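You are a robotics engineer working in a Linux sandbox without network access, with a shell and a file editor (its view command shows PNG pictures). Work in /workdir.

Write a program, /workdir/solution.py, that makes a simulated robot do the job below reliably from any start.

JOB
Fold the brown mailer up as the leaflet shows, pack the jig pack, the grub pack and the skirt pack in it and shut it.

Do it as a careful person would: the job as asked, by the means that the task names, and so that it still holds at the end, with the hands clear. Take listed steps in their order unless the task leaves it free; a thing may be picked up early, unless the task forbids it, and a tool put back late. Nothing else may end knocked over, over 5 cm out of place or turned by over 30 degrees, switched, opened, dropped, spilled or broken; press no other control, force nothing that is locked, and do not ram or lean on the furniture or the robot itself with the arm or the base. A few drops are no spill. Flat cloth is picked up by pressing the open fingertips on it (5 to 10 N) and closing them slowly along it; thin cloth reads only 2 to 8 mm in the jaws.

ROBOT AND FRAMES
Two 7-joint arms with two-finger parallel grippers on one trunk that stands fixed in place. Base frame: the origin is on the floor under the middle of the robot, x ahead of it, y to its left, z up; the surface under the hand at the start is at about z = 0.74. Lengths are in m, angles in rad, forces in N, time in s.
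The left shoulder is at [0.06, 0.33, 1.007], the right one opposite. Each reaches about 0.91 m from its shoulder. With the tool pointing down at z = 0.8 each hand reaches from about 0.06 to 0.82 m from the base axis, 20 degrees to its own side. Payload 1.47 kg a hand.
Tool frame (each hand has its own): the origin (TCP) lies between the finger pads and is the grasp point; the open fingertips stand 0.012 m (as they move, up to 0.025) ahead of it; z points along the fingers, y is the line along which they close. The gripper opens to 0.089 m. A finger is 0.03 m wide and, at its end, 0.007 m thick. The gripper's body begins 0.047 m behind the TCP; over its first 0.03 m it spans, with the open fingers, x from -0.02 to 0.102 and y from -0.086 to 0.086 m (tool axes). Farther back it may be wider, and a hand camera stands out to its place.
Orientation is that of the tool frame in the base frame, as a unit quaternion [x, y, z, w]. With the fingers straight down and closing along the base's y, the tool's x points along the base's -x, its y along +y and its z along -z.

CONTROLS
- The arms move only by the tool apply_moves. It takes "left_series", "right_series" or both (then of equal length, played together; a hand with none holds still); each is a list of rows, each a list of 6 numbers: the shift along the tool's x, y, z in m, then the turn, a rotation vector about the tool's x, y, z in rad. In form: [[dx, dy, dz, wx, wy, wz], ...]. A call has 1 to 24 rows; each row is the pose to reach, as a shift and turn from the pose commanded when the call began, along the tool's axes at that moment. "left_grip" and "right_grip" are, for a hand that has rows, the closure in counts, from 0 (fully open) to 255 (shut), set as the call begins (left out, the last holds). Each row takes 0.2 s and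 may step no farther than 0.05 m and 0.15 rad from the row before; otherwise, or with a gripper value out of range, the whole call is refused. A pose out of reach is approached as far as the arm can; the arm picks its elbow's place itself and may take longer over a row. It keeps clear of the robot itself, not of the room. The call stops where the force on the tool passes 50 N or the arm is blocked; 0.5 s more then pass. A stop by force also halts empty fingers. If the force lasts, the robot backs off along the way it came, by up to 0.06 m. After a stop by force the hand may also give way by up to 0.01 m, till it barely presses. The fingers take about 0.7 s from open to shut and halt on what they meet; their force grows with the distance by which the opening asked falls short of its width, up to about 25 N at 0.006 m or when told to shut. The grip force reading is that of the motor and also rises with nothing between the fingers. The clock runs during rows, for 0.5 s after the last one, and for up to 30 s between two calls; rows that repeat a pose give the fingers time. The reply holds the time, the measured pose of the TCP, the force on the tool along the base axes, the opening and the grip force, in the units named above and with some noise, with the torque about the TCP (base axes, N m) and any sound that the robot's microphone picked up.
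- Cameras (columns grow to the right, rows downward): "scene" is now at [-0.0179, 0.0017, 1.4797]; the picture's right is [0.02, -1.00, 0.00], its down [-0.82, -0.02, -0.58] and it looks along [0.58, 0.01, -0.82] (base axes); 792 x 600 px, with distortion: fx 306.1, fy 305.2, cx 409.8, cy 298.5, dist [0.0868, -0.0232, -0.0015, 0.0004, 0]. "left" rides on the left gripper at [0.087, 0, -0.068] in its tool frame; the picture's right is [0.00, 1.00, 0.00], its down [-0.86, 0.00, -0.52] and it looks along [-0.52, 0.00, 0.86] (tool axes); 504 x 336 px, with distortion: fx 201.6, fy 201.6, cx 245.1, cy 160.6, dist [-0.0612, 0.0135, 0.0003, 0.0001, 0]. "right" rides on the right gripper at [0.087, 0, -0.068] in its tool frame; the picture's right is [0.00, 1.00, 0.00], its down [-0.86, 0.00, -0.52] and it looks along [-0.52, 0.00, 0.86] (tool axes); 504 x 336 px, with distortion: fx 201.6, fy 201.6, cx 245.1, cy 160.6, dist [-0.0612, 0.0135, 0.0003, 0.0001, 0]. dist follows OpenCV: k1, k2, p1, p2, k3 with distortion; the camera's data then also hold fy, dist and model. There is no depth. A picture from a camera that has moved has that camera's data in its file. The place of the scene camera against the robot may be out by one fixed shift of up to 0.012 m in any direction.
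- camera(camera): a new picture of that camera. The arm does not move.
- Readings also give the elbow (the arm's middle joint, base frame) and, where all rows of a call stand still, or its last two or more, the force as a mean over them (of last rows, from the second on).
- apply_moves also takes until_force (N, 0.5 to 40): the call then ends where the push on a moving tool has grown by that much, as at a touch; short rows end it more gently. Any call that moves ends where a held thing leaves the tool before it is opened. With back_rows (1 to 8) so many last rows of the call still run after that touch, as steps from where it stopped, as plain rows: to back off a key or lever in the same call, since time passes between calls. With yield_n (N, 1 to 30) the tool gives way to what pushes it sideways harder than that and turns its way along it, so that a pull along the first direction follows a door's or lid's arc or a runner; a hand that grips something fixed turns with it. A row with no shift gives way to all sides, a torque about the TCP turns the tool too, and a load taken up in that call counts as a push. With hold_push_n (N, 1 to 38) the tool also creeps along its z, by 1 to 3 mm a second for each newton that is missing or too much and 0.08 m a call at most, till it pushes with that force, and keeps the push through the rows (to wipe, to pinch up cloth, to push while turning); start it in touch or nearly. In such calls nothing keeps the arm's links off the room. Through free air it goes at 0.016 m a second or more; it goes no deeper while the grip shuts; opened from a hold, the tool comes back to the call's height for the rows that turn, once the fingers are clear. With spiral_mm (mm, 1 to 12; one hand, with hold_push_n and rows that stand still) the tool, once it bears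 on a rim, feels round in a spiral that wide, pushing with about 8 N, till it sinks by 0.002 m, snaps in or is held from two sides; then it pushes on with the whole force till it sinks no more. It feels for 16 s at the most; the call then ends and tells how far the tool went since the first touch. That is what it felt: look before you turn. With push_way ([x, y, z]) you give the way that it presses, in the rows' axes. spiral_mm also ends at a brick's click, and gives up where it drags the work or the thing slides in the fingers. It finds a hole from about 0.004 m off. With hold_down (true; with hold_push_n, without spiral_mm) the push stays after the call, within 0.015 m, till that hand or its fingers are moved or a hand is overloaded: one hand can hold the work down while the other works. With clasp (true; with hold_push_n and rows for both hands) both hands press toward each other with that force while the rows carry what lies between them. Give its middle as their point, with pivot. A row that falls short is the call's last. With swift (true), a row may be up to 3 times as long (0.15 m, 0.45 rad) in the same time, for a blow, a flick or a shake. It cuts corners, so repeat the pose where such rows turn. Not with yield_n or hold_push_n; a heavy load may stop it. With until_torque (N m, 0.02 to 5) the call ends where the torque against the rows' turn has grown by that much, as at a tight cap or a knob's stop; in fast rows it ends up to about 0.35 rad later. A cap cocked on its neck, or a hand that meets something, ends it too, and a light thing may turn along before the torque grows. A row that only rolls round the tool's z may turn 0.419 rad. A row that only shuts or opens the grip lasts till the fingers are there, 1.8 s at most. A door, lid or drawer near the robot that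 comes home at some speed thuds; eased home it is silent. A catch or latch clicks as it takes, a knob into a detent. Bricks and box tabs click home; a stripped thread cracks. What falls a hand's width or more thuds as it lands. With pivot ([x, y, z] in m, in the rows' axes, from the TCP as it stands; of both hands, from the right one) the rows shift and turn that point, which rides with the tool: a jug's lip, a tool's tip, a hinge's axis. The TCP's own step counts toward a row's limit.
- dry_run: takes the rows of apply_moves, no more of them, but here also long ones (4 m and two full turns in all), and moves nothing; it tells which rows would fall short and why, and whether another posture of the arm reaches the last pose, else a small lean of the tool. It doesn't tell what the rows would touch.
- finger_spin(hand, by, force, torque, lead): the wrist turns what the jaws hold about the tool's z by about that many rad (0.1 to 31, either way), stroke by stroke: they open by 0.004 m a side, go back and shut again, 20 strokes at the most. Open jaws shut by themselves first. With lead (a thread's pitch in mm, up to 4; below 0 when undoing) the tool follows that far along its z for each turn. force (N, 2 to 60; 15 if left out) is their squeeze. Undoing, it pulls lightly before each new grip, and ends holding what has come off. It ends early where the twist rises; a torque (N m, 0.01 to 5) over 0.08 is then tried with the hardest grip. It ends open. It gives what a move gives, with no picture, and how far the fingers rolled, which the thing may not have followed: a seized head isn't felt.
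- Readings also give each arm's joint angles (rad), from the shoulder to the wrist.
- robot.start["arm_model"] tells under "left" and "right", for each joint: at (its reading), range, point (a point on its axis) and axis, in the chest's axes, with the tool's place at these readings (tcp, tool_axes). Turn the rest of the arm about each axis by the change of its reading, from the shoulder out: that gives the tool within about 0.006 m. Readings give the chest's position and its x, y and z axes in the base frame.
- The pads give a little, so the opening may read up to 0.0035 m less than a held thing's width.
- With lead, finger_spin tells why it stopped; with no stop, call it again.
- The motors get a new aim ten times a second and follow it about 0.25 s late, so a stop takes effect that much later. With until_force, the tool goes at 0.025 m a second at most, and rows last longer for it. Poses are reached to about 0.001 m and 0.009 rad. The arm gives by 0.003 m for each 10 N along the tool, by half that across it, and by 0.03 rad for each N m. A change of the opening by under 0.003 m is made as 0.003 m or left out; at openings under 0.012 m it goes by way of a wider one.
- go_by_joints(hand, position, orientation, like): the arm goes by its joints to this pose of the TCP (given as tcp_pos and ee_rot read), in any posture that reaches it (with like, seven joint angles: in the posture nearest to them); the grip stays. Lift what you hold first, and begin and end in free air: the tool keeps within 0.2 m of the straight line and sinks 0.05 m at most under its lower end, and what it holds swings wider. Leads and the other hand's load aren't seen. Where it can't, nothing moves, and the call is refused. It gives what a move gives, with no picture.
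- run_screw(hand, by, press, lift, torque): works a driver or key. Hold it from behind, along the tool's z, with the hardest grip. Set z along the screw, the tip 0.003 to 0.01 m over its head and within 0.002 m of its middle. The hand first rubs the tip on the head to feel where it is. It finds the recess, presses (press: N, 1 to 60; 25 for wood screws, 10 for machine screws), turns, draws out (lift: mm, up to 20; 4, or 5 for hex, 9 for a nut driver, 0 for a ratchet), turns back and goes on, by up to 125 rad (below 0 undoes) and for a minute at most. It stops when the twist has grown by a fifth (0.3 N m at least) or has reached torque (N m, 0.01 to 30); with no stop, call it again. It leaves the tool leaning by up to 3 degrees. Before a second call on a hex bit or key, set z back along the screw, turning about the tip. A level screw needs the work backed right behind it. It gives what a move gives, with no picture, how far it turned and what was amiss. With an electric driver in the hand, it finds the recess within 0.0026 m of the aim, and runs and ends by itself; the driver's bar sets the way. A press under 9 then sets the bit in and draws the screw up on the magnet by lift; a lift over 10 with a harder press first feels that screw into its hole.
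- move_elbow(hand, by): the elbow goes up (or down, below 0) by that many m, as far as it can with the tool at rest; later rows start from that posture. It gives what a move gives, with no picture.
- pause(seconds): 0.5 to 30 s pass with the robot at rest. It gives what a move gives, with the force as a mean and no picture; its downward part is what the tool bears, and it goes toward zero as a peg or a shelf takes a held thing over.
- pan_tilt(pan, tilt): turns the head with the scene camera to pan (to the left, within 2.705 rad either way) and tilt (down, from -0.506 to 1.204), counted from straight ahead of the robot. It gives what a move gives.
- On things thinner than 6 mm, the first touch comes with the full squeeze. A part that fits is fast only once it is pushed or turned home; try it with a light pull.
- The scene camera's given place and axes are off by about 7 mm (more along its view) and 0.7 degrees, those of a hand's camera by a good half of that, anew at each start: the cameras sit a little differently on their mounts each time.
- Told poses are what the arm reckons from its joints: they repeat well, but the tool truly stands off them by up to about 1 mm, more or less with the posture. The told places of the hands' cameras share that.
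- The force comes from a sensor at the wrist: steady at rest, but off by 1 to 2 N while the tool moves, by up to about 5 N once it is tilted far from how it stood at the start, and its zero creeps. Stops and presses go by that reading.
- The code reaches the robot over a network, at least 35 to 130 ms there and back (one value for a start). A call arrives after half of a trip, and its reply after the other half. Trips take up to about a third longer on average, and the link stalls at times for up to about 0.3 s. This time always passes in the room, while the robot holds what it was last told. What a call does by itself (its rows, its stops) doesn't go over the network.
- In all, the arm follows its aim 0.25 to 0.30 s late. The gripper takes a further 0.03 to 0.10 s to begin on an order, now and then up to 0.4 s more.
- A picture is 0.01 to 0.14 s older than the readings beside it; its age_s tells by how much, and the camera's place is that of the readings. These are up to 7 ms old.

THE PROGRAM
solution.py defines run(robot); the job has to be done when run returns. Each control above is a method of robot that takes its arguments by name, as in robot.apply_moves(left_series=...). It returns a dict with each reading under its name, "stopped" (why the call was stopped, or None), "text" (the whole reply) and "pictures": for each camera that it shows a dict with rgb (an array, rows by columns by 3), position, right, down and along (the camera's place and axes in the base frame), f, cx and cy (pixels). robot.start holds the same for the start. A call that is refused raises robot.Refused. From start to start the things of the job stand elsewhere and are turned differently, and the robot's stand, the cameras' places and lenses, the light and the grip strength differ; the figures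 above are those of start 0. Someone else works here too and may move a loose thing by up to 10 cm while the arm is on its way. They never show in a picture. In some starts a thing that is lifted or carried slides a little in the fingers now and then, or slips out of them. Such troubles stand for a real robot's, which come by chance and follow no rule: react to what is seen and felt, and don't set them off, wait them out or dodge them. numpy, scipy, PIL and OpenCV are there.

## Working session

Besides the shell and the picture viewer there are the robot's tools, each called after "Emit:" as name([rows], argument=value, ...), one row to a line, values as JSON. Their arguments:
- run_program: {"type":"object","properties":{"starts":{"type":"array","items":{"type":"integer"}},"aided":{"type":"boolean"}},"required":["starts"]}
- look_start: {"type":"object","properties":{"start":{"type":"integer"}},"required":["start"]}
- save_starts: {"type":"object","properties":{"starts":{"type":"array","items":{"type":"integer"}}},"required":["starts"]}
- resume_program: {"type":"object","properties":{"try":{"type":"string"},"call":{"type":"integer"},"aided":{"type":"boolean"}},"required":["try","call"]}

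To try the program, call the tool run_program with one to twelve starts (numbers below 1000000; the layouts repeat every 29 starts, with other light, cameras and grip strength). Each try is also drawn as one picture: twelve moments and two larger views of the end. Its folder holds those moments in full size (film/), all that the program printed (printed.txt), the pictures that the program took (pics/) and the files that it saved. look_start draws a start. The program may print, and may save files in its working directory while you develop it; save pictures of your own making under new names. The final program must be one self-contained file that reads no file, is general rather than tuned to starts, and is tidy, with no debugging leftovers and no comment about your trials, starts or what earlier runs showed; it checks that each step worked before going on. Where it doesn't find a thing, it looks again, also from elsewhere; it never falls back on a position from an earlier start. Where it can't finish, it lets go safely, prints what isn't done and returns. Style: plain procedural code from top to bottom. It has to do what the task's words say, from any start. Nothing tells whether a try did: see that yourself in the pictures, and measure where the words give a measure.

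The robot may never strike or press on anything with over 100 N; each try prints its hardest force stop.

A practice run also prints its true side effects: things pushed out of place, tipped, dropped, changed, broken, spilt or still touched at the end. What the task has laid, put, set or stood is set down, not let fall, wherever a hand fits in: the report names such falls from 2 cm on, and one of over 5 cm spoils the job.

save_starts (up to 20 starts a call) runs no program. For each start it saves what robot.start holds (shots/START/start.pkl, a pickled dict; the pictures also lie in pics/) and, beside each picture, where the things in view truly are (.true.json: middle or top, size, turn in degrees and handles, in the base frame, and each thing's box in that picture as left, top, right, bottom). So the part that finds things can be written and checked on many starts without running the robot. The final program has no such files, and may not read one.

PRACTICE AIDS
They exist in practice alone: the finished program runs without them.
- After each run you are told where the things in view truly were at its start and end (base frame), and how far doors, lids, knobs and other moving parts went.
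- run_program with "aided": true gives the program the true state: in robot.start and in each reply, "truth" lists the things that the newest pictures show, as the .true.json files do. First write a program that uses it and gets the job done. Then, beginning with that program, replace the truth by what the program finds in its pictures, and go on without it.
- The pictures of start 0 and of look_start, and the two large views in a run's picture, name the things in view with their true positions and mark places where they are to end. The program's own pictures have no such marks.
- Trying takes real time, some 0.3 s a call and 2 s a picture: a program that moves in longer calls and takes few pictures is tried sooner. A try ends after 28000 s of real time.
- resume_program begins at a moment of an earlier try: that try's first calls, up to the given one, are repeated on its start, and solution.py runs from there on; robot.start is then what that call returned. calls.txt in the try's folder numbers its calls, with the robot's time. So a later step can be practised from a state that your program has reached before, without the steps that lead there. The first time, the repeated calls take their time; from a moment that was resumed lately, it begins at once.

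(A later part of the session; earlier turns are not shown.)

```bash
cd /workdir/dev; cat motion.py; cat start.py; cat main.py
```

```text
import re
from contextlib import suppress

import cv2
import numpy as np
from scipy.spatial.transform import Rotation as Rot

UP = np.array([0.0, 0.0, 1.0])
HAND = {1: 'left', -1: 'right'}
WIDTHS = [0, .0024, .0056, .0095, .0156, .0257, .0367, .0467, .0576, .0677, .0789, .0888]
COUNTS = [255, 250, 240, 230, 210, 180, 150, 120, 90, 60, 30, 0]

W = {}


class Setback(Exception):
    """A step did not go as planned."""


def unit(v):
    v = np.asarray(v, float)
    return v / np.linalg.norm(v)


def sin(deg):
    return np.sin(np.radians(deg))


def cos(deg):
    return np.cos(np.radians(deg))


def turn(axis, deg):
    return Rot.from_rotvec(unit(axis) * np.radians(deg)).as_matrix()


def rotvec(R):
    return Rot.from_matrix(R).as_rotvec()


def frame(z, x):
    z = unit(z)
    x = unit(np.asarray(x, float) - z * np.dot(x, z))
    return np.column_stack([x, np.cross(z, x), z])


def tip_length(width):
    """How far the fingertips stand ahead of the TCP at this opening."""
    return np.sqrt(0.055 ** 2 - (width / 2 - 0.009) ** 2) - 0.0299


def measured(s):
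    r = W['reply']
    return np.array(r[HAND[s] + '_tcp_pos']), Rot.from_quat(r[HAND[s] + '_ee_rot']).as_matrix()


def force(s):
    r = W['reply']
    return np.array(r.get(HAND[s] + '_mean force', r[HAND[s] + '_ft_force']))


def opening(s):
    return W['reply'][HAND[s] + '_width']


def arm_pose(s, q):
    arm = W['arms'][HAND[s]]
    R, t, points, axes = np.eye(3), np.zeros(3), [], []
    for axis, point, angle in zip(arm['axis'], np.array(arm['point']), q - arm['at']):
        points.append(R @ point + t + W['chest'])
        axes.append(R @ unit(axis))
        step = turn(axis, np.degrees(angle))
        t, R = t + R @ (point - step @ point), R @ step
    return R @ arm['tcp'] + t + W['chest'], R @ np.array(arm['tool_axes']).T, np.array(points), np.array(axes)


def solve(s, pose, q, elbow=None):
    """Joint angles near q that reach a pose, with the elbow at this y if given, and by how much they miss it."""
    for _ in range(100):
        at, axes_at, points, axes = arm_pose(s, q)
        error = np.r_[pose[0] - at, 0.3 * rotvec(pose[1] @ axes_at.T), elbow - points[3, 1] if elbow else 0]
        if np.linalg.norm(error) < 3e-4:
            break
        sideways = np.cross(axes, points[3] - points)[:, 1] * (np.arange(7) < 3) * bool(elbow)
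        J = np.vstack([np.cross(axes, at - points).T, 0.3 * axes.T, sideways])
        dq = J.T @ np.linalg.solve(J @ J.T + 1e-4 * np.eye(7), error)
        q = q + dq * min(1, 0.3 / np.abs(dq).max())
    return q, np.linalg.norm(error)


def posture(s, pose, descent=0.0):
    """Joint angles for a pose that keep the elbow inside the right shoulder, where a wall may be, also on the way down."""
    arm, options, limit = W['arms'][HAND[s]], [], -0.337 if descent else -0.305
    wrist = pose[0] - 0.247 * pose[1][:, 2] - W['chest'] - arm['point'][0]
    for twist, elbow in ((0, None), (0.6, -0.29), (-0.6, -0.29), (1.2, -0.26), (-1.2, -0.26)):
        q = np.array([-s * np.arctan2(wrist[1], wrist[0]) - twist, -0.3 if twist > 0 else 0.3, twist, 1.9, 0, 1.0, 0])
        left_over = arm_pose(s, q)[1].T @ pose[1]
        q[6] = -s * np.arctan2(left_over[1, 0], left_over[0, 0])
        q = lower = (solve(s, pose, q, elbow)[0] + np.pi) % (2 * np.pi) - np.pi
        cost = 0.0
        for depth in np.arange(0, descent + 0.01, 0.035):
            lower, miss = solve(s, shifted(pose, -depth * UP), lower)
            margin = ((lower - np.array(arm['range']).T) * [[1], [-1]]).min()
            cost = max(cost, 10 * max(miss - 0.001, 0) + max(limit - arm_pose(s, lower)[2][3, 1], 0) + 0.1 * max(0.2 - margin, 0))
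        options.append((cost + 0.001 * abs(q[2]), len(options), q))
        if options[0][0] < 0.0005:
            break
    return min(options)[2]


def take(reply, hands):
    """Keep a reply; returns the row at which something slid out of the fingers, if it did."""
    W['reply'] = reply
    W['heard'] = W.get('heard', '') + str(reply.get('heard', ''))
    why = reply['stopped'] or next((f'{key}: {reply[key]}' for key in reply if 'out of reach' in key), None)
    if why is None:
        return None
    for s in hands:
        W['aim'][s] = measured(s)
    if 'held thing left' not in why:
        raise Setback(why)
    row = re.search(r'row (\d+)', why)
    return int(row.group(1)) if row else 1


def split(s, R):
    """An orientation as a tilt from straight down and a heading that keeps the wrist off its stop."""
    axis = np.cross(-UP, R[:, 2])
    tilt = axis * np.arccos(np.clip(-R[2, 2], -1, 1)) / max(np.linalg.norm(axis), 1e-9)
    x = Rot.from_rotvec(-tilt).apply(R[:, 0])
    stop = np.radians(165 if s == 1 else 225)
    return np.r_[tilt, stop - (stop - np.arctan2(x[1], x[0])) % (2 * np.pi)]


def joined(parts):
    return Rot.from_rotvec(parts[:3]).as_matrix() @ frame(-UP, (np.cos(parts[3]), np.sin(parts[3]), 0))


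def rows_through(s, poses, step):
    rows, (p0, R0) = [], W['aim'][s]
    for p, R in poses:
        a, b = split(s, R0), split(s, R)
        n = int(max(1, np.ceil(np.linalg.norm(p - p0) / step)))
        while True:
            Rs = [joined(a + (b - a) * k / n) for k in range(n + 1)]
            if all(np.linalg.norm(rotvec(A.T @ B)) < 0.145 for A, B in zip(Rs, Rs[1:])):
                break
            n += 1
        rows += [(p0 + (p - p0) * k / n, Rs[k]) for k in range(1, n + 1)]
        p0, R0 = p, R
    return rows


def move_both(paths, step=0.045, rest=0, widths={}):
    rows = {s: rows_through(s, poses, step) for s, poses in paths.items()}
    n = max(map(len, rows.values())) + rest
    rows = {s: r + r[-1:] * (n - len(r)) for s, r in rows.items()}
    for i in range(0, n, 24):
        call = {}
        for s in rows:
            p0, R0 = W['aim'][s]
            call[HAND[s] + '_series'] = [np.r_[R0.T @ (p - p0), rotvec(R0.T @ R)].tolist() for p, R in rows[s][i:i + 24]]
            if widths.get(s) is not None:
                call[HAND[s] + '_grip'] = int(round(np.interp(widths[s], WIDTHS, COUNTS)))
        reply = W['robot'].apply_moves(**call)
        W['aim'].update({s: r[i:i + 24][-1] for s, r in rows.items()})
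        row = take(reply, rows)
        if row:
            return move_both({s: r[i + row - 1:] for s, r in rows.items()}, step, 0, widths)


def move(s, *poses, step=0.045, rest=0, width=None):
    move_both({s: poses}, step, rest, {s: width})


def shifted(pose, by):
    return pose[0] + by, pose[1]


def shift(s, by, **how):
    move(s, shifted(W['aim'][s], by), **how)


def swing(s, pose, descent=0.0):
    """Go to a pose by the joints, in a good posture; if no way is found, ask again from a little higher."""
    goal = dict(position=pose[0].tolist(), orientation=Rot.from_matrix(pose[1]).as_quat().tolist(), like=posture(s, pose, descent).tolist())
    for _ in range(5):
        try:
            reply = W['robot'].go_by_joints(hand=HAND[s], **goal)
        except W['robot'].Refused:
            shift(s, 0.01 * UP)
            continue
        W['aim'][s] = pose
        if not take(reply, [s]):
            return
    raise Setback(f'the {HAND[s]} arm found no way to its pose')


def wait(seconds):
    take(W['robot'].pause(seconds=seconds), [])


def way(s, v):
    """A direction given in the mailer's axes, mirrored for the side s, in the base frame."""
    return turn(UP, W['box'][2]) @ (np.array([1, s, 1]) * v)


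def spot(s, p):
    return np.array([W['box'][0], W['box'][1], W['table']]) + way(s, p)


def at(s, p, z, x, width=0.0, pad=None, corner=0.0):
    """Tool pose that has its fingertip at p, all in the mailer's frame mirrored for the side s."""
    R = frame(way(s, z), way(s, x))
    tcp = spot(s, p) - tip_length(width) * R[:, 2] - corner * R[:, 0]
    if pad is not None:
        tcp -= width / 2 * R[:, 1] * np.sign(R[:, 1] @ way(s, pad))
    return tcp, R


def tip_in_box(s, width=0.0, corner=0.0):
    p, R = measured(s)
    tip = p + tip_length(width) * R[:, 2] + corner * R[:, 0]
    return np.array([1, s, 1]) * (turn(UP, -W['box'][2]) @ (tip - spot(s, np.zeros(3))))


def begin(robot):
    W.update(robot=robot, reply=robot.start, arms=robot.start['arm_model'], chest=np.array(robot.start['chest position']), table=0.74,
             heard='', tint={}, mounts={name: np.zeros(6) for name in ('scene', 'left', 'right')},
             folds={name: 0.0 for name in PANELS}, fixed=['floor'], packs={}, carrying=None)
    W['aim'] = both(measured)


def give_up():
    """Lay a pack that is still held back where it was taken, and take the hands away."""
    back_off()
    if W['carrying']:
        shift(-1, max(0, W['table'] + 0.16 - W['aim'][-1][0][2]) * UP)
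        move(-1, shifted(W['carrying'], 0.14 * UP), shifted(W['carrying'], 0.002 * UP), step=0.03)
        shift(-1, 0, width=0.066, rest=2)
        W['carrying'] = None
    stand_back()


def run(robot):
    begin(robot)
    steps = [('finding the blank', survey), ('folding the mailer up', fold_up), ('packing', fill), ('shutting the lid', shut)]
    try:
        while steps:
            steps[0][1]()
            steps.pop(0)
        print('The mailer is folded, packed and shut.')
    except (Setback, robot.Refused) as trouble:
        print(f'Stopped, as {trouble}. Not done: ' + ', '.join(name for name, _ in steps) + '.')
        try:
            give_up()
        except (Setback, robot.Refused) as trouble:
            print(f'The hands could not be taken clear: {trouble}')
def main(robot):
    whole(Count(robot))
```

```bash
cd /workdir/dev; cat stages.py | sed -n 1,430p
```

```text
DOWN = (0, 0, -1)
FRONT_HINGE = np.array([-0.0665, 0, 0.0015])
BACK_HINGE = np.array([0.0665, 0, 0.0015])
SLOTS = {'jig': 0.056, 'grub': -0.056, 'skirt': 0.0}


def lookout(s, heading=None):
    heading = heading or 73 * s
    x = np.array([cos(heading), sin(heading), 0])
    return np.array([0.48 - 0.06 * (heading > 90), 0.17 + 0.22 * s, W['table'] + 0.32]), frame(-UP - 0.2 * x, x)


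def turn_wrist_over(s):
    """A wrist that is bent backward swings wide as it turns over, so that is done high up and to the side."""
    p, R = shifted(lookout(s), (0, 0.06 * s, 0.1))
    with suppress(Setback):
        move(s, (p, turn((0, -1, 0), 45) @ R))
    swing(s, (p, R))


def stand_back():
    paths = {}
    for s in HAND:
        rise = max(0, W['table'] + 0.25 - W['aim'][s][0][2])
        paths[s] = [shifted(W['aim'][s], rise * UP), lookout(s)]
    try:
        move_both(paths, widths={s: 0.088 for s in HAND if s == 1 or not W['carrying']})
    except Setback:
        if any(measured(s)[0][2] < W['table'] + 0.24 for s in HAND):
            raise
    for s in HAND:
        if W['reply'][HAND[s] + '_joint angles'][5] < 0:
            turn_wrist_over(s)
        swing(s, lookout(s))


def back_off():
    """Loosen the fingers, unless they carry a pack, and draw each low hand back along them."""
    for s in HAND:
        p, R = measured(s)
        if p[2] < W['table'] + 0.28:
            loosen = 0.0015 < opening(s) < 0.05 and not (s == -1 and W['carrying'])
            with suppress(Setback):
                move(s, (p, R), rest=2, width=opening(s) + 0.015 if loosen else None)
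                W['aim'][s] = measured(s)
                shift(s, -0.07 * R[:, 2], step=0.02)


def inspect(doubtful=None):
    stand_back()
    try:
        look(doubtful)
    except Setback:
        for s in HAND:
            swing(s, lookout(s, 135))
        look({name: angle for name, angle in W['folds'].items() if name not in W['fixed']} | (doubtful or {}))
        stand_back()


def survey():
    """Find the flat blank and the table's edge, and gauge the cameras' mounts on the blank."""
    for heading in (135, 110, 150):
        for s in HAND:
            swing(s, lookout(s, heading))
        views = snapshots(('left', 'right'))
        for s in HAND:
            swing(s, lookout(s))
        views += snapshots()
        W['mounts'] = {name: np.zeros(6) for name in W['mounts']}
        W['box'], _, miss = fit(views, search_blank(views), {}, {}, tuple(W['mounts']), (14, 12, 8, 5, 3, 3, 3))
        W['edge'] = table_edge([view for view in views if view['name'] != 'scene'])
        seen()
        if W['edge'] and np.median(np.abs(miss)) < 0.5 and all(well_seen([view], W['box'], {}, fit([view], W['box'], {}, {}, (), (3,))[2]) for view in views):
            return
    raise Setback('the blank or the edge of the table was not found')


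def bear_down(hands, push, zero):
    """Lower these hands until each presses on the table with this force."""
    for _ in range(14):
        missing = {s: push * UP - (force(s) - zero[s]) for s in hands}
        note('hold', *[force(s) - zero[s] for s in hands])
        if all(m[2] < 0.2 * push for m in missing.values()):
            return
        paths = {}
        for s, m in missing.items():
            inward = unit(np.array([0.06, 0.33 * s, 0]) - W['aim'][s][0] * [1, 1, 0])
            ahead = m[2] * (0.0002 * inward - 0.00065 * UP) - 0.0003 * m * [1, 1, 0]
            paths[s] = [shifted(W['aim'][s], ahead * min(1, 0.007 / np.linalg.norm(ahead)))]
        move_both(paths, step=0.004, rest=2)
    raise Setback('the mailer could not be pressed down')


def touching(s, u, v, z, x):
    """Pose in which the shut fingers just touch the flat card."""
    pose = at(s, (u, v, 0.003), z, x)
    return shifted(pose, UP * (0.015 * abs(pose[1][2, 0]) + 0.006 * abs(pose[1][2, 1])))


def press_on(poses, push, height=0.16):
    move_both({s: [shifted(p, height * UP)] for s, p in poses.items()}, widths={s: 0 for s in poses})
    check_unmoved()
    move_both({s: [shifted(p, 0.03 * UP), shifted(p, 0.004 * UP)] for s, p in poses.items()}, rest=2)
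    zero = {s: force(s) for s in poses}
    move_both({s: [p, shifted(p, -0.0004 * push * UP)] for s, p in poses.items()}, step=0.003, rest=2)
    bear_down(poses, push, zero)


def hold(s, u, v, z, x, push=14.0):
    W['held'] = touching(s, u, v, z, x)
    press_on({s: W['held']}, push)


def let_go(s, rise=0.16):
    pose = W['held']
    move(s, pose, shifted(pose, 0.004 * UP), step=0.01)
    move(s, shifted(pose, rise * UP))


def from_shoulder(s, p):
    return np.hypot(p[0] - 0.06, p[1] - 0.33 * s)


def leading(s, goal):
    """1 if this side of the blank has to go toward the front to reach the goal, else -1."""
    start = W['box']
    before, ahead = spot(s, (0, 0.175, 0)), way(s, (1, 0, 0))
    W['box'] = goal
    travel = (spot(s, (0, 0.175, 0)) - before) @ (ahead + way(s, (1, 0, 0)))
    W['box'] = start
    return 1 if travel < 0 else -1


def slide_to(goal):
    """Push the flat blank with a fingertip in a corner between side flap and ear on either side."""
    def fingertip(s, clear=0.0):
        p = np.array([ends[s] * (0.068 + clear), 0.177 + clear, 0])
        tilt = np.interp(from_shoulder(s, spot(s, p)), [0.2, 0.32, 0.6, 0.74], [-20, 0, 0, 26])
        pose = at(s, p, (sin(tilt), 0, -cos(tilt)), (1, 0, 0), corner=-0.015 * ends[s])
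        return shifted(pose, UP * 0.03 * max(0, -ends[s] * sin(tilt)))

    start = W['box'].copy()
    ends = {s: leading(s, goal) for s in HAND}
    press_on({s: fingertip(s, 0.009) for s in ends}, 1.5, 0.1)
    sink = {s: (measured(s)[0] - fingertip(s, 0.009)[0] + 0.0008) * UP for s in ends}
    note('touch', sink)
    move_both({s: [shifted(fingertip(s, 0.009), sink[s])] for s in ends})
    paths = {s: [] for s in ends}
    for k in np.linspace(0, 1, 9):
        W['box'] = start + k * (goal - start)
        for s in ends:
            paths[s].append(shifted(fingertip(s), sink[s]))
    move_both(paths, step=0.012, rest=2)
    note('slid', force(1), force(-1), ends)
    move_both({s: [shifted(fingertip(s, 0.004), 0.004 * UP), shifted(fingertip(s, 0.004), 0.14 * UP)] for s in ends})


def bring_to_edge():
    goal = np.array([W['edge'] + np.interp(W['edge'], [0.25, 0.39], [0.109, 0.101]), 0.19, 0])
    for _ in range(6):
        if np.all(np.abs(W['box'] - goal) < [0.006, 0.02, 4]):
            return
        direct = all(leading(s, goal) == 1 for s in HAND)
        slide_to(goal if direct else goal + (0.06, 0, 0))
        inspect()
    raise Setback('the blank could not be slid to the table edge')


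def overbend(s, push, hinge, zero, corner=0.015, goal=145):
    extra = 0.0
    for _ in range(6):
        p = tip_in_box(s, corner=corner)
        angle = np.degrees(np.arctan2(p[2] - 0.0033, (p[0] - hinge) * np.sign(hinge)))
        felt = np.linalg.norm(force(s) - zero)
        note('overbend', round(angle, 1), force(s) - zero)
        if angle > goal - 2 or felt > 12:
            break
        extra += min(0.005, 0.0012 * (goal - angle))
        move(s, shifted(push(138), -extra * UP), step=0.003, rest=2)
    wait(4)
    note('held')


def front_wall(s=-1):
    def push(a, r=0.060):
        lean = np.interp(a, [45, 90, 135], [np.interp(W['box'][0], [0.355, 0.4], [26, 38]), 25, 3])
        radial, out = np.array([-cos(a), 0, sin(a)]), np.array([-sin(a), 0, -cos(a)])
        back = np.array([-sin(lean), 0, cos(lean)])
        p = 0.0735 * radial - np.interp(a, [0, 25], [0.024, 0.0735 - r]) * back if a < 90 - lean else r * radial
        return at(s, FRONT_HINGE + p + 0.0015 * out + (0, 0.07, 0), -back + (0, -0.12, 0), (1, 0, 0), corner=0.015)

    bring_to_edge()
    hold(-s, 0.016, 0.0, (0, -0.5, -0.87), (1, 0, 0), 15)
    before = at(s, (-0.149, 0.07, -0.02), (0.1, -0.12, -1), (1, 0, 0), corner=0.015)
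    move(s, shifted(before, 0.15 * UP), width=0)
    move(s, before, shifted(push(0), way(s, (-0.003, 0, -0.003))), step=0.03, rest=2)
    zero = force(s)
    move(s, shifted(push(12), way(s, (-0.001, 0, 0))), push(25), step=0.008, rest=2)
    note('front 25', force(s) - zero)
    move(s, *[push(a) for a in range(34, 139, 8)], rest=2)
    overbend(s, push, -0.0665, zero)
    move(s, *[push(a) for a in range(138, 70, -16)], shifted(push(70), 0.1 * UP))
    note('front wall')
    let_go(-s)


def tipped(s, pose, point, axis, angle):
    """A pose turned about a line that is given in the mailer's frame."""
    about, step = spot(s, np.array(point)), turn(way(s, axis), angle)
    return about + step @ (pose[0] - about), step @ pose[1]


def grip_front(s):
    upright = at(s, (-0.0665, 0.04, 0.044), (0, -sin(38), -cos(38)), (0, -1, 0))
    pose = tipped(s, upright, FRONT_HINGE, (0, -s, 0), np.clip(94 - W['folds']['front'], 0, 12))
    pose = tipped(s, pose, BACK_HINGE, (0, s, 0), W['folds']['floor'])
    move(s, shifted(pose, 0.14 * UP), width=0.05)
    check_unmoved()
    move(s, shifted(pose, 0.05 * UP), pose, rest=2)
    zero = force(s)
    move(s, pose, width=0, rest=3)
    note('gripped', force(s) - zero, opening(s))
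    check_grip(s)
    move(s, upright, rest=2)
    bear_down([s], 3.0, {s: zero})
    W['folds'].update(floor=0, front=90, back=W['folds']['back'] + W['folds']['floor'])


def check_grip(s):
    if not 0.0013 < opening(s) < 0.008:
        raise Setback('the card is not between the fingers')


def release_front(s):
    shift(s, 0.0015 * UP)
    shift(s, 0, width=0.05, rest=2)
    shift(s, 0.14 * UP)


def work_place(y, yaw=0):
    return np.array([np.clip(0.46, W['edge'] + 0.104, W['edge'] + 0.184), y, yaw])


def carry_to(s, goal):
    """Take the mailer by its front wall, draw it to the goal and keep hold of it there."""
    grip_front(s)
    p, R = W['aim'][s]
    start, centre, path = W['box'], spot(s, np.zeros(3)), []
    for k in np.linspace(0, 1, 7):
        W['box'], step = start + k * (goal - start), turn(UP, k * (goal[2] - start[2]))
        path.append((spot(s, 0.004 * UP) + step @ (p - centre), step @ R))
    move(s, *path, shifted(path[-1], -0.004 * UP), step=0.02)
    note('carried', force(s), opening(s))
    check_grip(s)
    look()
    if np.any(np.abs(W['box'] - goal) > (0.012, 0.02, 4)):
        raise Setback('the mailer has slipped in the fingers')


def rolled(s, angle, foot):
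    """Pose in which the hand on the front wall tips the mailer onto its own side, about a line foot from the middle."""
    return tipped(s, W['aim'][s], (0, foot, 0), (-s, 0, 0), angle)


def behind(a, r, v, gap):
    return BACK_HINGE + turn((0, -1, 0), a) @ (r, v, -gap)


def hook(s, a, out=0.0):
    """Shut fingers under the side edge of the tuck flap, with the back wall raised by a."""
    z = unit((np.interp(a, [15, 60, 105], [-0.05, 0.05, -0.1]), -0.82, -0.57))
    p = behind(a, 0.236, out + np.interp(a, [20, 95], [0.0925, 0.1025]), np.interp(a, [20, 70], [0.0, 0.007])) + 0.025 * z
    p[2] = max(p[2], 0.028)
    return at(s, p, z, (0, -1, 0), corner=np.interp(a, [20, 80], [0.015, 0.0]))


def raise_back(s=1):
    """Tip the blank, get a finger under the tuck flap and lift the back wall for the first time."""
    carry_to(-s, work_place(0.17, 20))
    level, start = W['aim'][-s], max(11, W['folds']['back'] + 5)
    move(s, shifted(hook(s, 5, 0.04), 0.14 * UP), width=0)
    move(s, hook(s, 5, 0.04))
    move(-s, rolled(-s, 12, 0.26), step=0.012, rest=2)
    note('tilted', force(-s))
    move(s, hook(s, 5), hook(s, start), rest=2)
    move(-s, level, step=0.008, rest=2)
    note('level', force(s), force(-s))
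    release_front(-s)
    hold(-s, 0.0, 0.05, (0.15, -0.5, -0.85), (0, 1, 0), 15)
    note('holding', force(s))
    move(s, *[hook(s, a) for a in np.linspace(start + 9, 95, 11)], step=0.025, rest=4)
    note('back up', force(s), force(-s))
    move(s, *[hook(s, a) for a in range(87, 20, -9)], hook(s, 24, 0.06))
    note('back released')
    let_go(-s)


def crease_back(s=1):
    def press(a, r=0.06):
        z = (np.interp(a, [105, 135], [-0.5, -0.05]), np.interp(a, [110, 130], [-0.6, -0.2]), -1)
        return at(s, behind(a, r, 0.065, 0.007), z, (0, -1, 0))

    if np.any(np.abs(W['box'] - work_place(0.17, 18)) > (0.025, 0.03, 8)):
        carry_to(-s, work_place(0.17, 20))
        release_front(-s)
        inspect()
    start = W['folds']['back'] - 9
    hold(-s, 0.0, 0.235, (0, -0.4, -0.92), (0, 1, 0))
    move(s, shifted(hook(s, start, 0.1), 0.06 * UP), width=0)
    move(s, hook(s, start, 0.06), hook(s, start), rest=2)
    zero = force(s)
    move(s, *[hook(s, a) for a in np.linspace(start, 105, 9)])
    note('back 105', force(s) - zero)
    move(s, press(110, 0.23), press(112, 0.15), press(117, 0.12), press(123, 0.09), press(129), press(135), press(138), step=0.02, rest=2)
    overbend(s, press, 0.0665, zero, 0.0)
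    move(s, press(135), press(120), press(105), *[shifted(press(105), way(s, by)) for by in ((0.06, 0.02, 0), (0.08, 0.16, 0.05))], step=0.02)
    note('back wall')
    let_go(-s)


def ears(s, peak=162):
    z, x = (0, -0.8, -0.6), (1, 0, 0)

    def finger(end, a, clear=0.0):
        """Fingertip against the outside of the ear at this end, when that is folded in by a."""
        along, normal = np.array([-end * sin(a), cos(a), 0]), np.array([end * cos(a), sin(a), 0])
        corner = (0.069 * end, 0.105, 0.024) + 0.046 * along + (0.0015 + 0.005 * sin(a) + clear) * normal
        return at(s, corner + (0.015 * end * np.clip(cos(a) * 3, -1, 1), 0, 0), z, x)

    carry_to(-s, work_place(0.22 - 0.03 * s))
    out = way(s, (0, 0.06, 0.02))
    move(s, shifted(finger(1, 0, 0.02), out + way(s, (0, 0.03, 0.1))), width=0)
    for end in (1, -1):
        start = finger(end, 0, 0.02)
        move(s, shifted(start, out), start, *[finger(end, a) for a in np.linspace(0, peak, 12)], rest=8)
        note('ear in', force(s))
        move(s, *[finger(end, a) for a in (145, 125, 105, 85, 65)], shifted(finger(end, 65), out + way(s, (0, 0.02, 0))))
        note('ear')
    release_front(-s)


def pad(s, v, h, lean, tilt, width, finger):
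    """Tip of the outer (1) or inner (-1) finger at v, h; leaning outward and tilted to the front."""
    x = np.array([cos(tilt), 0, sin(tilt)])
    z = np.array([sin(tilt) * cos(lean), -sin(lean), -cos(tilt) * cos(lean)])
    return at(s, (-0.003 - 0.016 * sin(lean), v, h), z, x, width, (0, finger, 0))


def side_up(s):
    def raising(a):
        lean, tilt = np.interp(a, [30, 90], [42, 8]), np.interp(a, [20, 70], [0, 28])
        v, h = 0.108 + 0.151 * cos(a) + 0.0015 * sin(a), 0.151 * sin(a)
        reach = np.interp(a, [12, 30], [0.022, 0.016])
        return pad(s, v - reach * sin(lean), max(h - reach * cos(lean), 0.009), lean, tilt, 0.06, 1)

    first = shifted(raising(8), way(s, (0, 0.075, 0)))
    move(s, shifted(first, 0.12 * UP), width=0.06)
    level = W['aim'][-s]
    move(-s, rolled(-s, 7, 0.1095 if HAND[-s] + ' wall' in W['fixed'] else 0.26), step=0.01)
    note('rolled', force(-s))
    move(s, shifted(raising(8), way(s, (0, 0.03, 0.06))), shifted(raising(8), way(s, (0, 0.03, 0))), raising(8), raising(14), rest=2)
    note('under', force(s))
    move(-s, level, step=0.005, rest=2)
    note('level', force(s), force(-s))
    move(s, *[raising(a) for a in np.linspace(14, 90, 11)], rest=2)
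    note('wall up', force(s))
    move(s, *[raising(a) for a in (80, 70, 60, 50)], shifted(raising(50), way(s, (0, 0.02, 0.04))))
    note('wall free', force(s))


def hold_lid(s):
    """Take the lid by its top corner and hold the back wall upright with it, so that the back ear lies low."""
    def corner(angle, back=0.0):
        z = np.array([0, -cos(30), -sin(30)])
        upright = at(s, np.array([0.0665, 0.062, 0.189]) - back * z, z, UP)
        return tipped(s, upright, BACK_HINGE, (0, -s, 0), angle - 90)

    angle = W['folds']['back']
    move(s, shifted(W['aim'][s], way(s, (0, 0.08, 0.04))), corner(angle, 0.12), width=0.088)
    check_unmoved()
    move(s, corner(angle), rest=1)
    zero = force(s)
    move(s, corner(angle), width=0, rest=4)
    note('lid gripped', force(s) - zero, opening(s))
    check_grip(s)
    move(s, *[corner(a) for a in np.linspace(angle, 91, 5)], step=0.01, rest=2)
    note('lid upright', force(s) - zero)
    bear_down([s], 2.5, {s: zero})
    W['folds']['back'] = 90
    look()


def release_lid(s):
    shift(s, 0.001 * UP)
    shift(s, 0, width=0.05, rest=2)
    shift(s, -0.1 * W['aim'][s][1][:, 2])


def astride(s, h):
    """Fingers on either side of the rolled side wall, tilted so that the camera clears the lid."""
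    return at(s, (-0.003, 0.1045, h), (sin(26), 0, -cos(26)), (1, 0, 0))


def inner(s, v, h, lean, width=0.07):
    return pad(s, v, h, lean, 26 + lean / 8, width, -1)


def roll_over(s):
    """Stand the side wall up and bend its upper part inward."""
    def raising(a):
        return inner(s, 0.108 + 0.12 * cos(a) + 0.012 * sin(a), 0.12 * sin(a) - 0.012 * cos(a), np.interp(a, [40, 90], [55, 45]))

    def rolling(top, lean, r=0.035):
        a = top + np.interp(top, [0, 20], [0, 15])
        v = 0.108 - 0.007 * sin(top) - r * sin(a) + 0.0015 * cos(a) + 0.004 * max(0, cos(a))
        return inner(s, v, 0.0745 + 0.007 * cos(top) + r * cos(a) + 0.005 * sin(a), lean)

    low = min(36, W['folds'][HAND[s] + ' wall'] - 2)
    swing(s, shifted(raising(low), way(s, (0, 0.035, 0.16))))
    move(s, shifted(raising(low), way(s, (0, 0.035, 0))), *[raising(a) for a in np.linspace(low, 90, 7)], rest=2, width=0.07)
    nn(s, 'wall up')
    move(s, rolling(0, 45), rolling(20, 58), rolling(40, 50), rolling(56, 42), rolling(75, 30), rolling(90, 22), step=0.008, rest=2)
    nn(s, 'over')


def stand_again(s):
    """Stand a side wall up whose upper part is already bent inward."""
    def outer(v, h, lean=40, width=0.088):
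        return pad(s, v, h, lean, 26 + lean / 8, width, 1)
```

```bash
cd /workdir/dev; cat stages.py | sed -n 430,830p
```

```text
    move(s, outer(0.2, 0.12), width=0.088)
    move(s, outer(0.2, 0.04), outer(0.14, 0.04), outer(0.111, 0.052), step=0.015, rest=2)
    nn(s, 'wall up again')
    move(s, outer(0.111, 0.052, 28, 0.058), width=0.058, rest=2)


def roll_down(s):
    """Bend the inner wall down between the fingers till it lies against the outer one."""
    for a, lean, r in ((30, 12, 0.036), (45, 4, 0.038), (60, 0, 0.042), (68, 0, 0.054)):
        v, h = 0.101 - (r + 0.007) * cos(a) - 0.0015 * sin(a), 0.0745 - r * sin(a) + 0.005 * cos(a)
        w = (0.1105 - v) / cos(lean) + 0.002
        move(s, inner(s, v, h, lean, w), width=w, step=0.006, rest=2)
        nn(s, 'down', a)
    for w, h in ((0.027, 0.027), (0.019, 0.03)):
        move(s, inner(s, 0.112 - w, h, 0, w), width=w, rest=2)
        nn(s, 'in', w)
    for h in (0.033, 0.037, 0.027, 0.037, 0.027, 0.037):
        move(s, astride(s, h), width=0, step=0.002, rest=3)
        nn(s, 'squeeze')
        if opening(s) < 0.012:
            break
    if not 0.006 < opening(s) < 0.014:
        raise Setback('the inner wall has not gone down')
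    move(s, astride(s, 0.028), step=0.004)


def press_home(s):
    """Press the doubled wall down; True once its two tabs have clicked into the floor."""
    move(s, W['aim'][s], width=0.0105, rest=3)
    nn(s, 'closed')
    zero = force(s)
    for h in (0.018, 0.014, 0.010):
        if W['heard'].count('click') < 2 and (force(s) - zero)[2] < 14 or h == 0.018:
            move(s, astride(s, h), step=0.004, rest=2)
            nn(s, 'press')
    move(s, astride(s, 0.025), step=0.004, rest=2)
    return W['heard'].count('click') > 1


def rock(s):
    """Work a jammed inner wall loose under a light push, and take a new grip on it."""
    move(s, astride(s, 0.028), width=0, rest=3)
    for lean in (0, 2, 4, 0, -2, -4, 0):
        move(s, tipped(s, astride(s, 0.018), (0, 0.1045, 0.075), (s, 0, 0), lean), step=0.004, rest=2)
        nn(s, 'rock', lean)
    move(s, astride(s, 0.028), step=0.004, rest=2)
    move(s, astride(s, 0.028), width=0.03, rest=2)
    move(s, astride(s, 0.021), step=0.004, rest=2)
    move(s, astride(s, 0.021), width=0, rest=3)


def side_wall(s):
    side, first = HAND[s], 'back' not in W['fixed']
    bent = W['folds'][side + ' wall'] > 30 and W['folds'][side + ' top'] + W['folds'][side + ' inner'] > 60
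    carry_to(-s, work_place(0.23, 28) if first else np.array([max(0.46, W['edge'] + 0.104), 0.15, 0]))
    if W['folds'][side + ' wall'] < 32:
        side_up(s)
        move(s, shifted(W['aim'][s], 0.1 * UP), lookout(s), width=0.088)
        swing(s, lookout(s))
        look({side + ' wall': 39})
        if W['folds'][side + ' wall'] < 30:
            raise Setback('the side wall has not come up')
    if first:
        release_front(-s)
        hold_lid(-s)
    W['heard'] = ''
    if bent:
        stand_again(s)
    else:
        roll_over(s)
    roll_down(s)
    for _ in range(3):
        if press_home(s):
            break
        rock(s)
    move(s, astride(s, 0.025), width=0.03, rest=2)
    nn(s, 'opened')
    move(s, shifted(astride(s, 0.13), way(s, (-0.04, 0, 0))))
    if first:
        release_lid(-s)
    else:
        release_front(-s)


LID_HINGE = np.array([0.0665, 0, 0.074])


def on_lid(lid):
    """Axes of the lid when shut by this angle: away from its inner face, sideways, along it."""
    return turn((0, -1, 0), lid) @ np.diag([-1.0, 1, 1])


def both(pose_of):
    return {s: pose_of(s) for s in HAND}


def fold_wings(peak=96):
    def pinch(s, w, back=0.0):
        out = np.array([-sin(w), cos(w), 0])
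        z = -sin(30) * out - cos(30) * UP
        return at(s, LID_HINGE + (0, 0.097, 0.089) + 0.037 * out - back * z, z, -out)

    move_both(both(lambda s: [pinch(s, 0, 0.14)]), widths={1: 0.06, -1: 0.06})
    check_unmoved()
    move_both(both(lambda s: [pinch(s, 0, 0.04), pinch(s, 0)]), rest=1)
    move_both(both(lambda s: [pinch(s, 0)]), rest=4, widths={1: 0, -1: 0})
    note('wings gripped', opening(1), opening(-1), force(1), force(-1))
    move_both(both(lambda s: [pinch(s, w) for w in np.linspace(0, peak, 15)]), rest=5)
    note('wings in', force(1), force(-1))
    move_both(both(lambda s: [pinch(s, w) for w in np.linspace(peak, 52, 7)]))
    move_both(both(lambda s: [pinch(s, 52)]), rest=2, widths={1: 0.03, -1: 0.03})
    move_both(both(lambda s: [pinch(s, 52, 0.05), (shifted(pinch(s, 52, 0.05), 0.04 * UP)[0], frame(DOWN, pinch(s, 52)[1][:, 0]))]))
    note('wings')


def fold_flap(s=1, peak=122):
    def pinch(a, back=0.0, sink=0.0):
        along = on_lid(a)[:, 2]
        z = -sin(38) * along - (0, cos(38), 0)
        return at(s, LID_HINGE + (0, 0.066, 0.130 - sink) + 0.04 * along - back * z, z, -along)

    move(s, pinch(0, 0.08), width=0.07)
    check_unmoved()
    move(s, pinch(0), rest=1)
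    move(s, pinch(0), width=0, rest=4)
    note('flap gripped', opening(s), force(s))
    move(s, *[pinch(a, 0, 0.005) for a in np.linspace(0, peak, 15)], rest=5)
    note('flap in', force(s))
    move(s, *[pinch(a, 0, 0.002) for a in np.linspace(peak, 65, 7)], pinch(60))
    move(s, pinch(60), width=0.03, rest=2)
    move(s, pinch(60, 0.08), shifted(pinch(60, 0.1), 0.05 * UP))
    note('flap')


def squeeze_flap(s=1):
    """Roll the flap down with one finger and squeeze it to the lid with the other behind that."""
    def front(a, width, r=0.045):
        inward, side, along = on_lid(a).T
        return at(s, LID_HINGE + (0, 0, 0.130) + r * along - 0.0015 * inward, DOWN, (0, -1, 0), width, (-1, 0, 0))

    move(s, shifted(front(50, 0.06), 0.06 * UP), width=0.06)
    check_unmoved()
    move(s, *[front(a, 0.06) for a in range(50, 131, 10)], step=0.01, rest=2)
    note('flap down', force(s))
    for a in (145, 160, 172):
        width = 0.045 * sin(a) + 0.004
        move(s, front(a, width), width=width, step=0.005, rest=2)
        note('flap squeezed', a, force(s), opening(s))
    move(s, front(180, 0.003, 0.04), width=0.003, rest=12)
    note('flap flat', force(s), opening(s))
    move(s, front(140, 0.04, 0.04), width=0.04, step=0.01, rest=2)
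    move(s, front(110, 0.06), front(90, 0.06), shifted(front(90, 0.06), 0.05 * UP), width=0.06, step=0.015)
    note('flap free')


def wings_in(goal=58):
    def finger(s, lid, gap=0.0, sink=0.0):
        out, side, along = on_lid(lid).T
        z = -cos(25) * side - sin(25) * along
        return at(s, LID_HINGE + (0.092 - sink) * along + 0.007 * out + (0.1015 + gap) * side, z, -out)

    move_both(both(lambda s: [shifted(finger(s, 0, 0.09), 0.05 * UP), finger(s, 0, 0.05)]), widths={1: 0, -1: 0}, rest=2)
    check_unmoved()
    zero = both(force)
    gap = -0.003
    move_both(both(lambda s: [finger(s, 0, gap)]), step=0.008, rest=2)
    for _ in range(5):
        push = np.mean([(force(s) - zero[s]) @ way(s, (0, 1, 0)) for s in zero])
        note('clasp', gap, force(1) - zero[1], force(-1) - zero[-1])
        if push > 10:
            break
        gap -= 0.00025 * (13 - push)
        move_both(both(lambda s: [finger(s, 0, gap)]), rest=2)
    for lids in ((0, 5, 10, 15, 20), (26, 32, 38), np.linspace(44, goal, 4)):
        move_both(both(lambda s: [finger(s, lid, gap, 0.003) for lid in lids]), step=0.008, rest=2)
        note('lid', lids[-1], force(1) - zero[1], force(-1) - zero[-1])
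    move_both(both(lambda s: [finger(s, goal - 8, gap), finger(s, goal - 16, gap), finger(s, goal - 16, 0.01), finger(s, goal - 16, 0.06)]), step=0.01)
    note('wings inside')


def tuck_in(s=1):
    """One hand presses the lid down by its ridge while the other steers the flap inside the front wall."""
    def guide(lid, flap, clear=0.0):
        inward, side, along = on_lid(lid + flap).T
        p = LID_HINGE + 0.13 * on_lid(lid)[:, 2] + np.interp(lid, [55, 72], [0.044, 0.022]) * along - (0.0015 + clear) * inward + 0.04 * side
        return at(s, p, (np.interp(lid + flap, [130, 175], [0.1, 0.35]), -0.5, -0.87), (1, 0, 0), corner=0.015)

    def presser(lid, clear=0.0):
        p = LID_HINGE + 0.13 * on_lid(lid)[:, 2] + (0.005, 0.04, 0.003 + clear)
        return at(-s, p, (0, -0.5, -0.87), (1, 0, 0))

    start = min(W['folds']['lid'], 52)
    move_both({s: [shifted(guide(start, 90, 0.03), way(s, (0, 0.08, 0.05))), guide(start, 90, 0.02)],
               -s: [shifted(presser(start, 0.08), way(-s, (0, 0.08, 0))), presser(start, 0.04)]}, widths={1: 0, -1: 0})
    check_unmoved()
    move_both({s: [guide(start, 94)], -s: [presser(start)]}, step=0.012)
    for part in (((max(start, 46), 104), (53, 118)), ((58, 120), (62, 118)), ((66, 113), (72, 107))):
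        move_both({s: [guide(lid, flap) for lid, flap in part], -s: [presser(lid) for lid, flap in part]}, step=0.006, rest=2)
        note('tuck', part[-1], force(s), force(-s))
    move(s, shifted(guide(72, 107), way(s, (-0.02, 0.01, 0.008))), shifted(guide(72, 107), way(s, (-0.02, 0.1, 0.08))))
    note('guide away')
    move(-s, *[presser(lid) for lid in (78, 84, 88)], step=0.005, rest=2)
    note('tucked', force(-s))
    move(-s, presser(80), presser(80, 0.12), step=0.02)
    note('tucked')


def press_lid(s=1):
    def finger(h):
        return at(s, (-0.035, 0, h), (0, -0.2, -1), (0, -1, 0))

    move(s, finger(0.2), width=0)
    check_unmoved()
    move(s, finger(0.15), rest=2)
    zero = force(s)
    move(s, finger(0.11), step=0.02)
    for h in (0.084, 0.079, 0.076, 0.074, 0.072, 0.07):
        move(s, finger(h), step=0.005, rest=2)
        nn(s, 'press lid', h)
        if (force(s) - zero)[2] > 10:
            break
    move(s, finger(0.09), step=0.008)
    move(s, finger(0.2))


def gripping(R, middle):
    """Tool pose for a pack with this middle and these axes (x along it, z down)."""
    tool = frame(R @ (-0.12, 0, 1), R[:, 0])
    return middle + R @ (0.008, 0, 0.001) - tip_length(0.046) * tool[:, 2], tool


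def over_slot(v):
    """Poses on the way to a place on the mailer's floor, v left of its middle: before, above and at it."""
    lean = 16 * np.sign(v)
    R = frame(way(1, (0, sin(lean), -cos(lean))), way(1, (-1, 0, 0)))
    down = gripping(R, spot(1, (0.008, v, 0.012 + 0.023 * abs(sin(lean)))))
    above = shifted(down, -0.11 * R[:, 2])
    return shifted(above, way(1, (-0.03, 0, 0.03))), above, down


def beside():
    return gripping(frame(DOWN, way(1, (-1, 1, 0))), spot(1, (0, -0.28, 0.16)))


def look_inside(name):
    """Bring the right hand's camera over the floor of the mailer and note where the packs lie."""
    views = []
    for angle in (0, 17, -17):
        move(-1, tipped(1, at(1, (-0.04, -0.055, 0.19), (0, 0.27, -1), (0, 1, 0)), (0, 0, 0), (1, 0, 0), angle))
        views += snapshots(('right',))
        W['packs'] = {other: find_pack(views, other) for other in SLOTS}
        note('packs', {k: v and (in_box(v[0]).round(3).tolist(), round(v[1])) for k, v in W['packs'].items()})
        if stowed(name):
            break
    move(-1, beside())


def seek_pack(name):
    for x, y in ((0.42, -0.2), (0.55, -0.2), (0.42, 0.0)):
        swing(-1, (np.array([x, y, W['table'] + 0.32]), frame(DOWN, (-1, 1, 0))))
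        found = find_pack(snapshots(('scene', 'right')), name)
        if found:
            return found


def grasp(middle, yaw, height=0.0):
    bearing = np.degrees(np.arctan2(middle[1] + 0.33, middle[0] - 0.06))
    heading = bearing - 20 + (yaw - bearing + 20) % 180
    return gripping(frame(DOWN, (cos(heading), sin(heading), 0)), middle + height * UP)


def look_closely(name, found):
    """Find the pack again from just above it or, if a lamp glares on it there, from either side."""
    hover = grasp(*found, 0.14)
    if np.linalg.norm(in_box(found[0])) < 0.3:
        swing(-1, shifted(hover, 0.14 * UP))
    for side in (0, 1, -1):
        swing(-1, shifted(hover, 0.09 * side * hover[1][:, 1] + 0.14 * abs(side) * UP), 0.0 if side else 0.14)
        found = find_pack(snapshots(('right',)), name)
        if found:
            note('pack seen', found[0], round(found[1], 1))
            return found


def pick_pack(name, s=-1):
    """Pick a pack up across its width; False if it is not to be seen outside the mailer."""
    found = find_pack(W['views'], name) or seek_pack(name)
    for _ in range(4):
        if found is None or over_floor(found[0]):
            return False
        before, found = found, look_closely(name, found)
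        if found and np.linalg.norm(found[0] - before[0]) < 0.02 and abs(sin(found[1] - before[1])) < 0.2:
            break
        found = found or seek_pack(name)
    else:
        raise Setback(f'the {name} pack does not stay in one place')
    pose, hover = grasp(*found), grasp(*found, 0.14)
    if np.linalg.norm(hover[0] - W['aim'][s][0]) > 0.03:
        swing(s, hover, 0.14)
    move(s, hover, shifted(pose, 0.03 * UP), pose, rest=1, width=0.066)
    move(s, pose, width=0.04, rest=3)
    note('pack gripped', opening(s), force(s))
    W['carrying'] = pose
    check_pack()
    move(s, shifted(pose, 0.04 * UP), hover, step=0.03)
    return True


def check_pack(s=-1):
    if not 0.043 < opening(s) < 0.05:
        W['carrying'] = None
        raise Setback('no pack is between the fingers')


def lay_pack(v, s=-1):
    before, above, down = over_slot(v)
    move(s, before, step=0.04)
    note('pack over', opening(s), force(s))
    check_pack()
    check_unmoved()
    near = shifted(down, 0.18 * (above[0] - down[0]))
    move(s, above, near, down, step=0.015, rest=2)
    note('pack down', opening(s), force(s))
    move(s, down, width=0.051, rest=2)
    W['carrying'] = None
    move(s, near, above, before, step=0.025)


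def put_pack(name):
    in_hand = W['carrying'] or pick_pack(name)
    swing(-1, beside())
    if in_hand:
        check_pack()
        lay_pack(SLOTS[name])
    look_inside(name)


def stowed(name):
    """Whether the pack was last seen lying on the mailer's floor."""
    return W['packs'].get(name) is not None and over_floor(W['packs'][name][0])


def persist(what, step, outcome, done=None):
    """Repeat a step until a look confirms it; outcome gives folds as (angle expected, least that will do)."""
    expected = {name: angles[0] for name, angles in outcome.items()}
    for _ in range(4):
        try:
            step()
            finished = True
        except (Setback, W['robot'].Refused) as trouble:
            print(f'Trying again to {what}: {trouble}')
            note('TROUBLE', trouble)
            finished = False
            back_off()
        inspect(expected)
        if (finished or not done) and all(W['folds'][name] > angles[1] for name, angles in outcome.items()) and (not done or done()):
            note('DONE', what)
            return
        note('NOT DONE', what)
    raise Setback(f'could not {what}')


def fold_ears(s):
    persist(f'fold the {HAND[s]} ears in', lambda: ears(s), {HAND[s] + ' front ear': (91, 65), HAND[s] + ' back ear': (87, 65)})


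def fold_side(s):
    side = HAND[s]
    persist(f'fold the {side} side wall', lambda: side_wall(s), {side + ' wall': (90, 80), side + ' top': (83, 60), side + ' inner': (97, 75)})
    firm = {'front': 90, 'back': 90, side + ' wall': 90, side + ' top': 83, side + ' inner': 97, side + ' front ear': 90, side + ' back ear': 90}
    W['folds'].update(firm)
    W['fixed'] += firm


def fold_up():
    persist('fold the front wall', front_wall, {'front': (85, 72)})
    persist('raise the back wall', raise_back, {'back': (36, 24), 'floor': (0, -20)})
    persist('fold the back wall', crease_back, {'back': (84, 70)})
    fold_ears(1)
    fold_ears(-1)
    fold_side(-1)
    fold_side(1)


def fill():
    for name in SLOTS:
        persist(f'pack the {name} pack', lambda: put_pack(name), {}, lambda: stowed(name))


def shut():
    persist('fold the wings of the lid', fold_wings, {'left wing': (50, 30), 'right wing': (50, 30)})
    persist('fold the tuck flap', fold_flap, {'flap': (54, 40)})
    persist('crease the tuck flap', squeeze_flap, {'flap': (100, 80)})
    persist('put the wings inside', wings_in, {'lid': (40, 28), 'left wing': (88, 72), 'right wing': (88, 72)})
    persist('tuck the flap in', tuck_in, {'lid': (76, 65), 'flap': (100, 88), 'left wing': (89, 75), 'right wing': (89, 75)})
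    persist('shut the lid', press_lid, {'lid': (90, 86.5), 'flap': (95, 80)})
```

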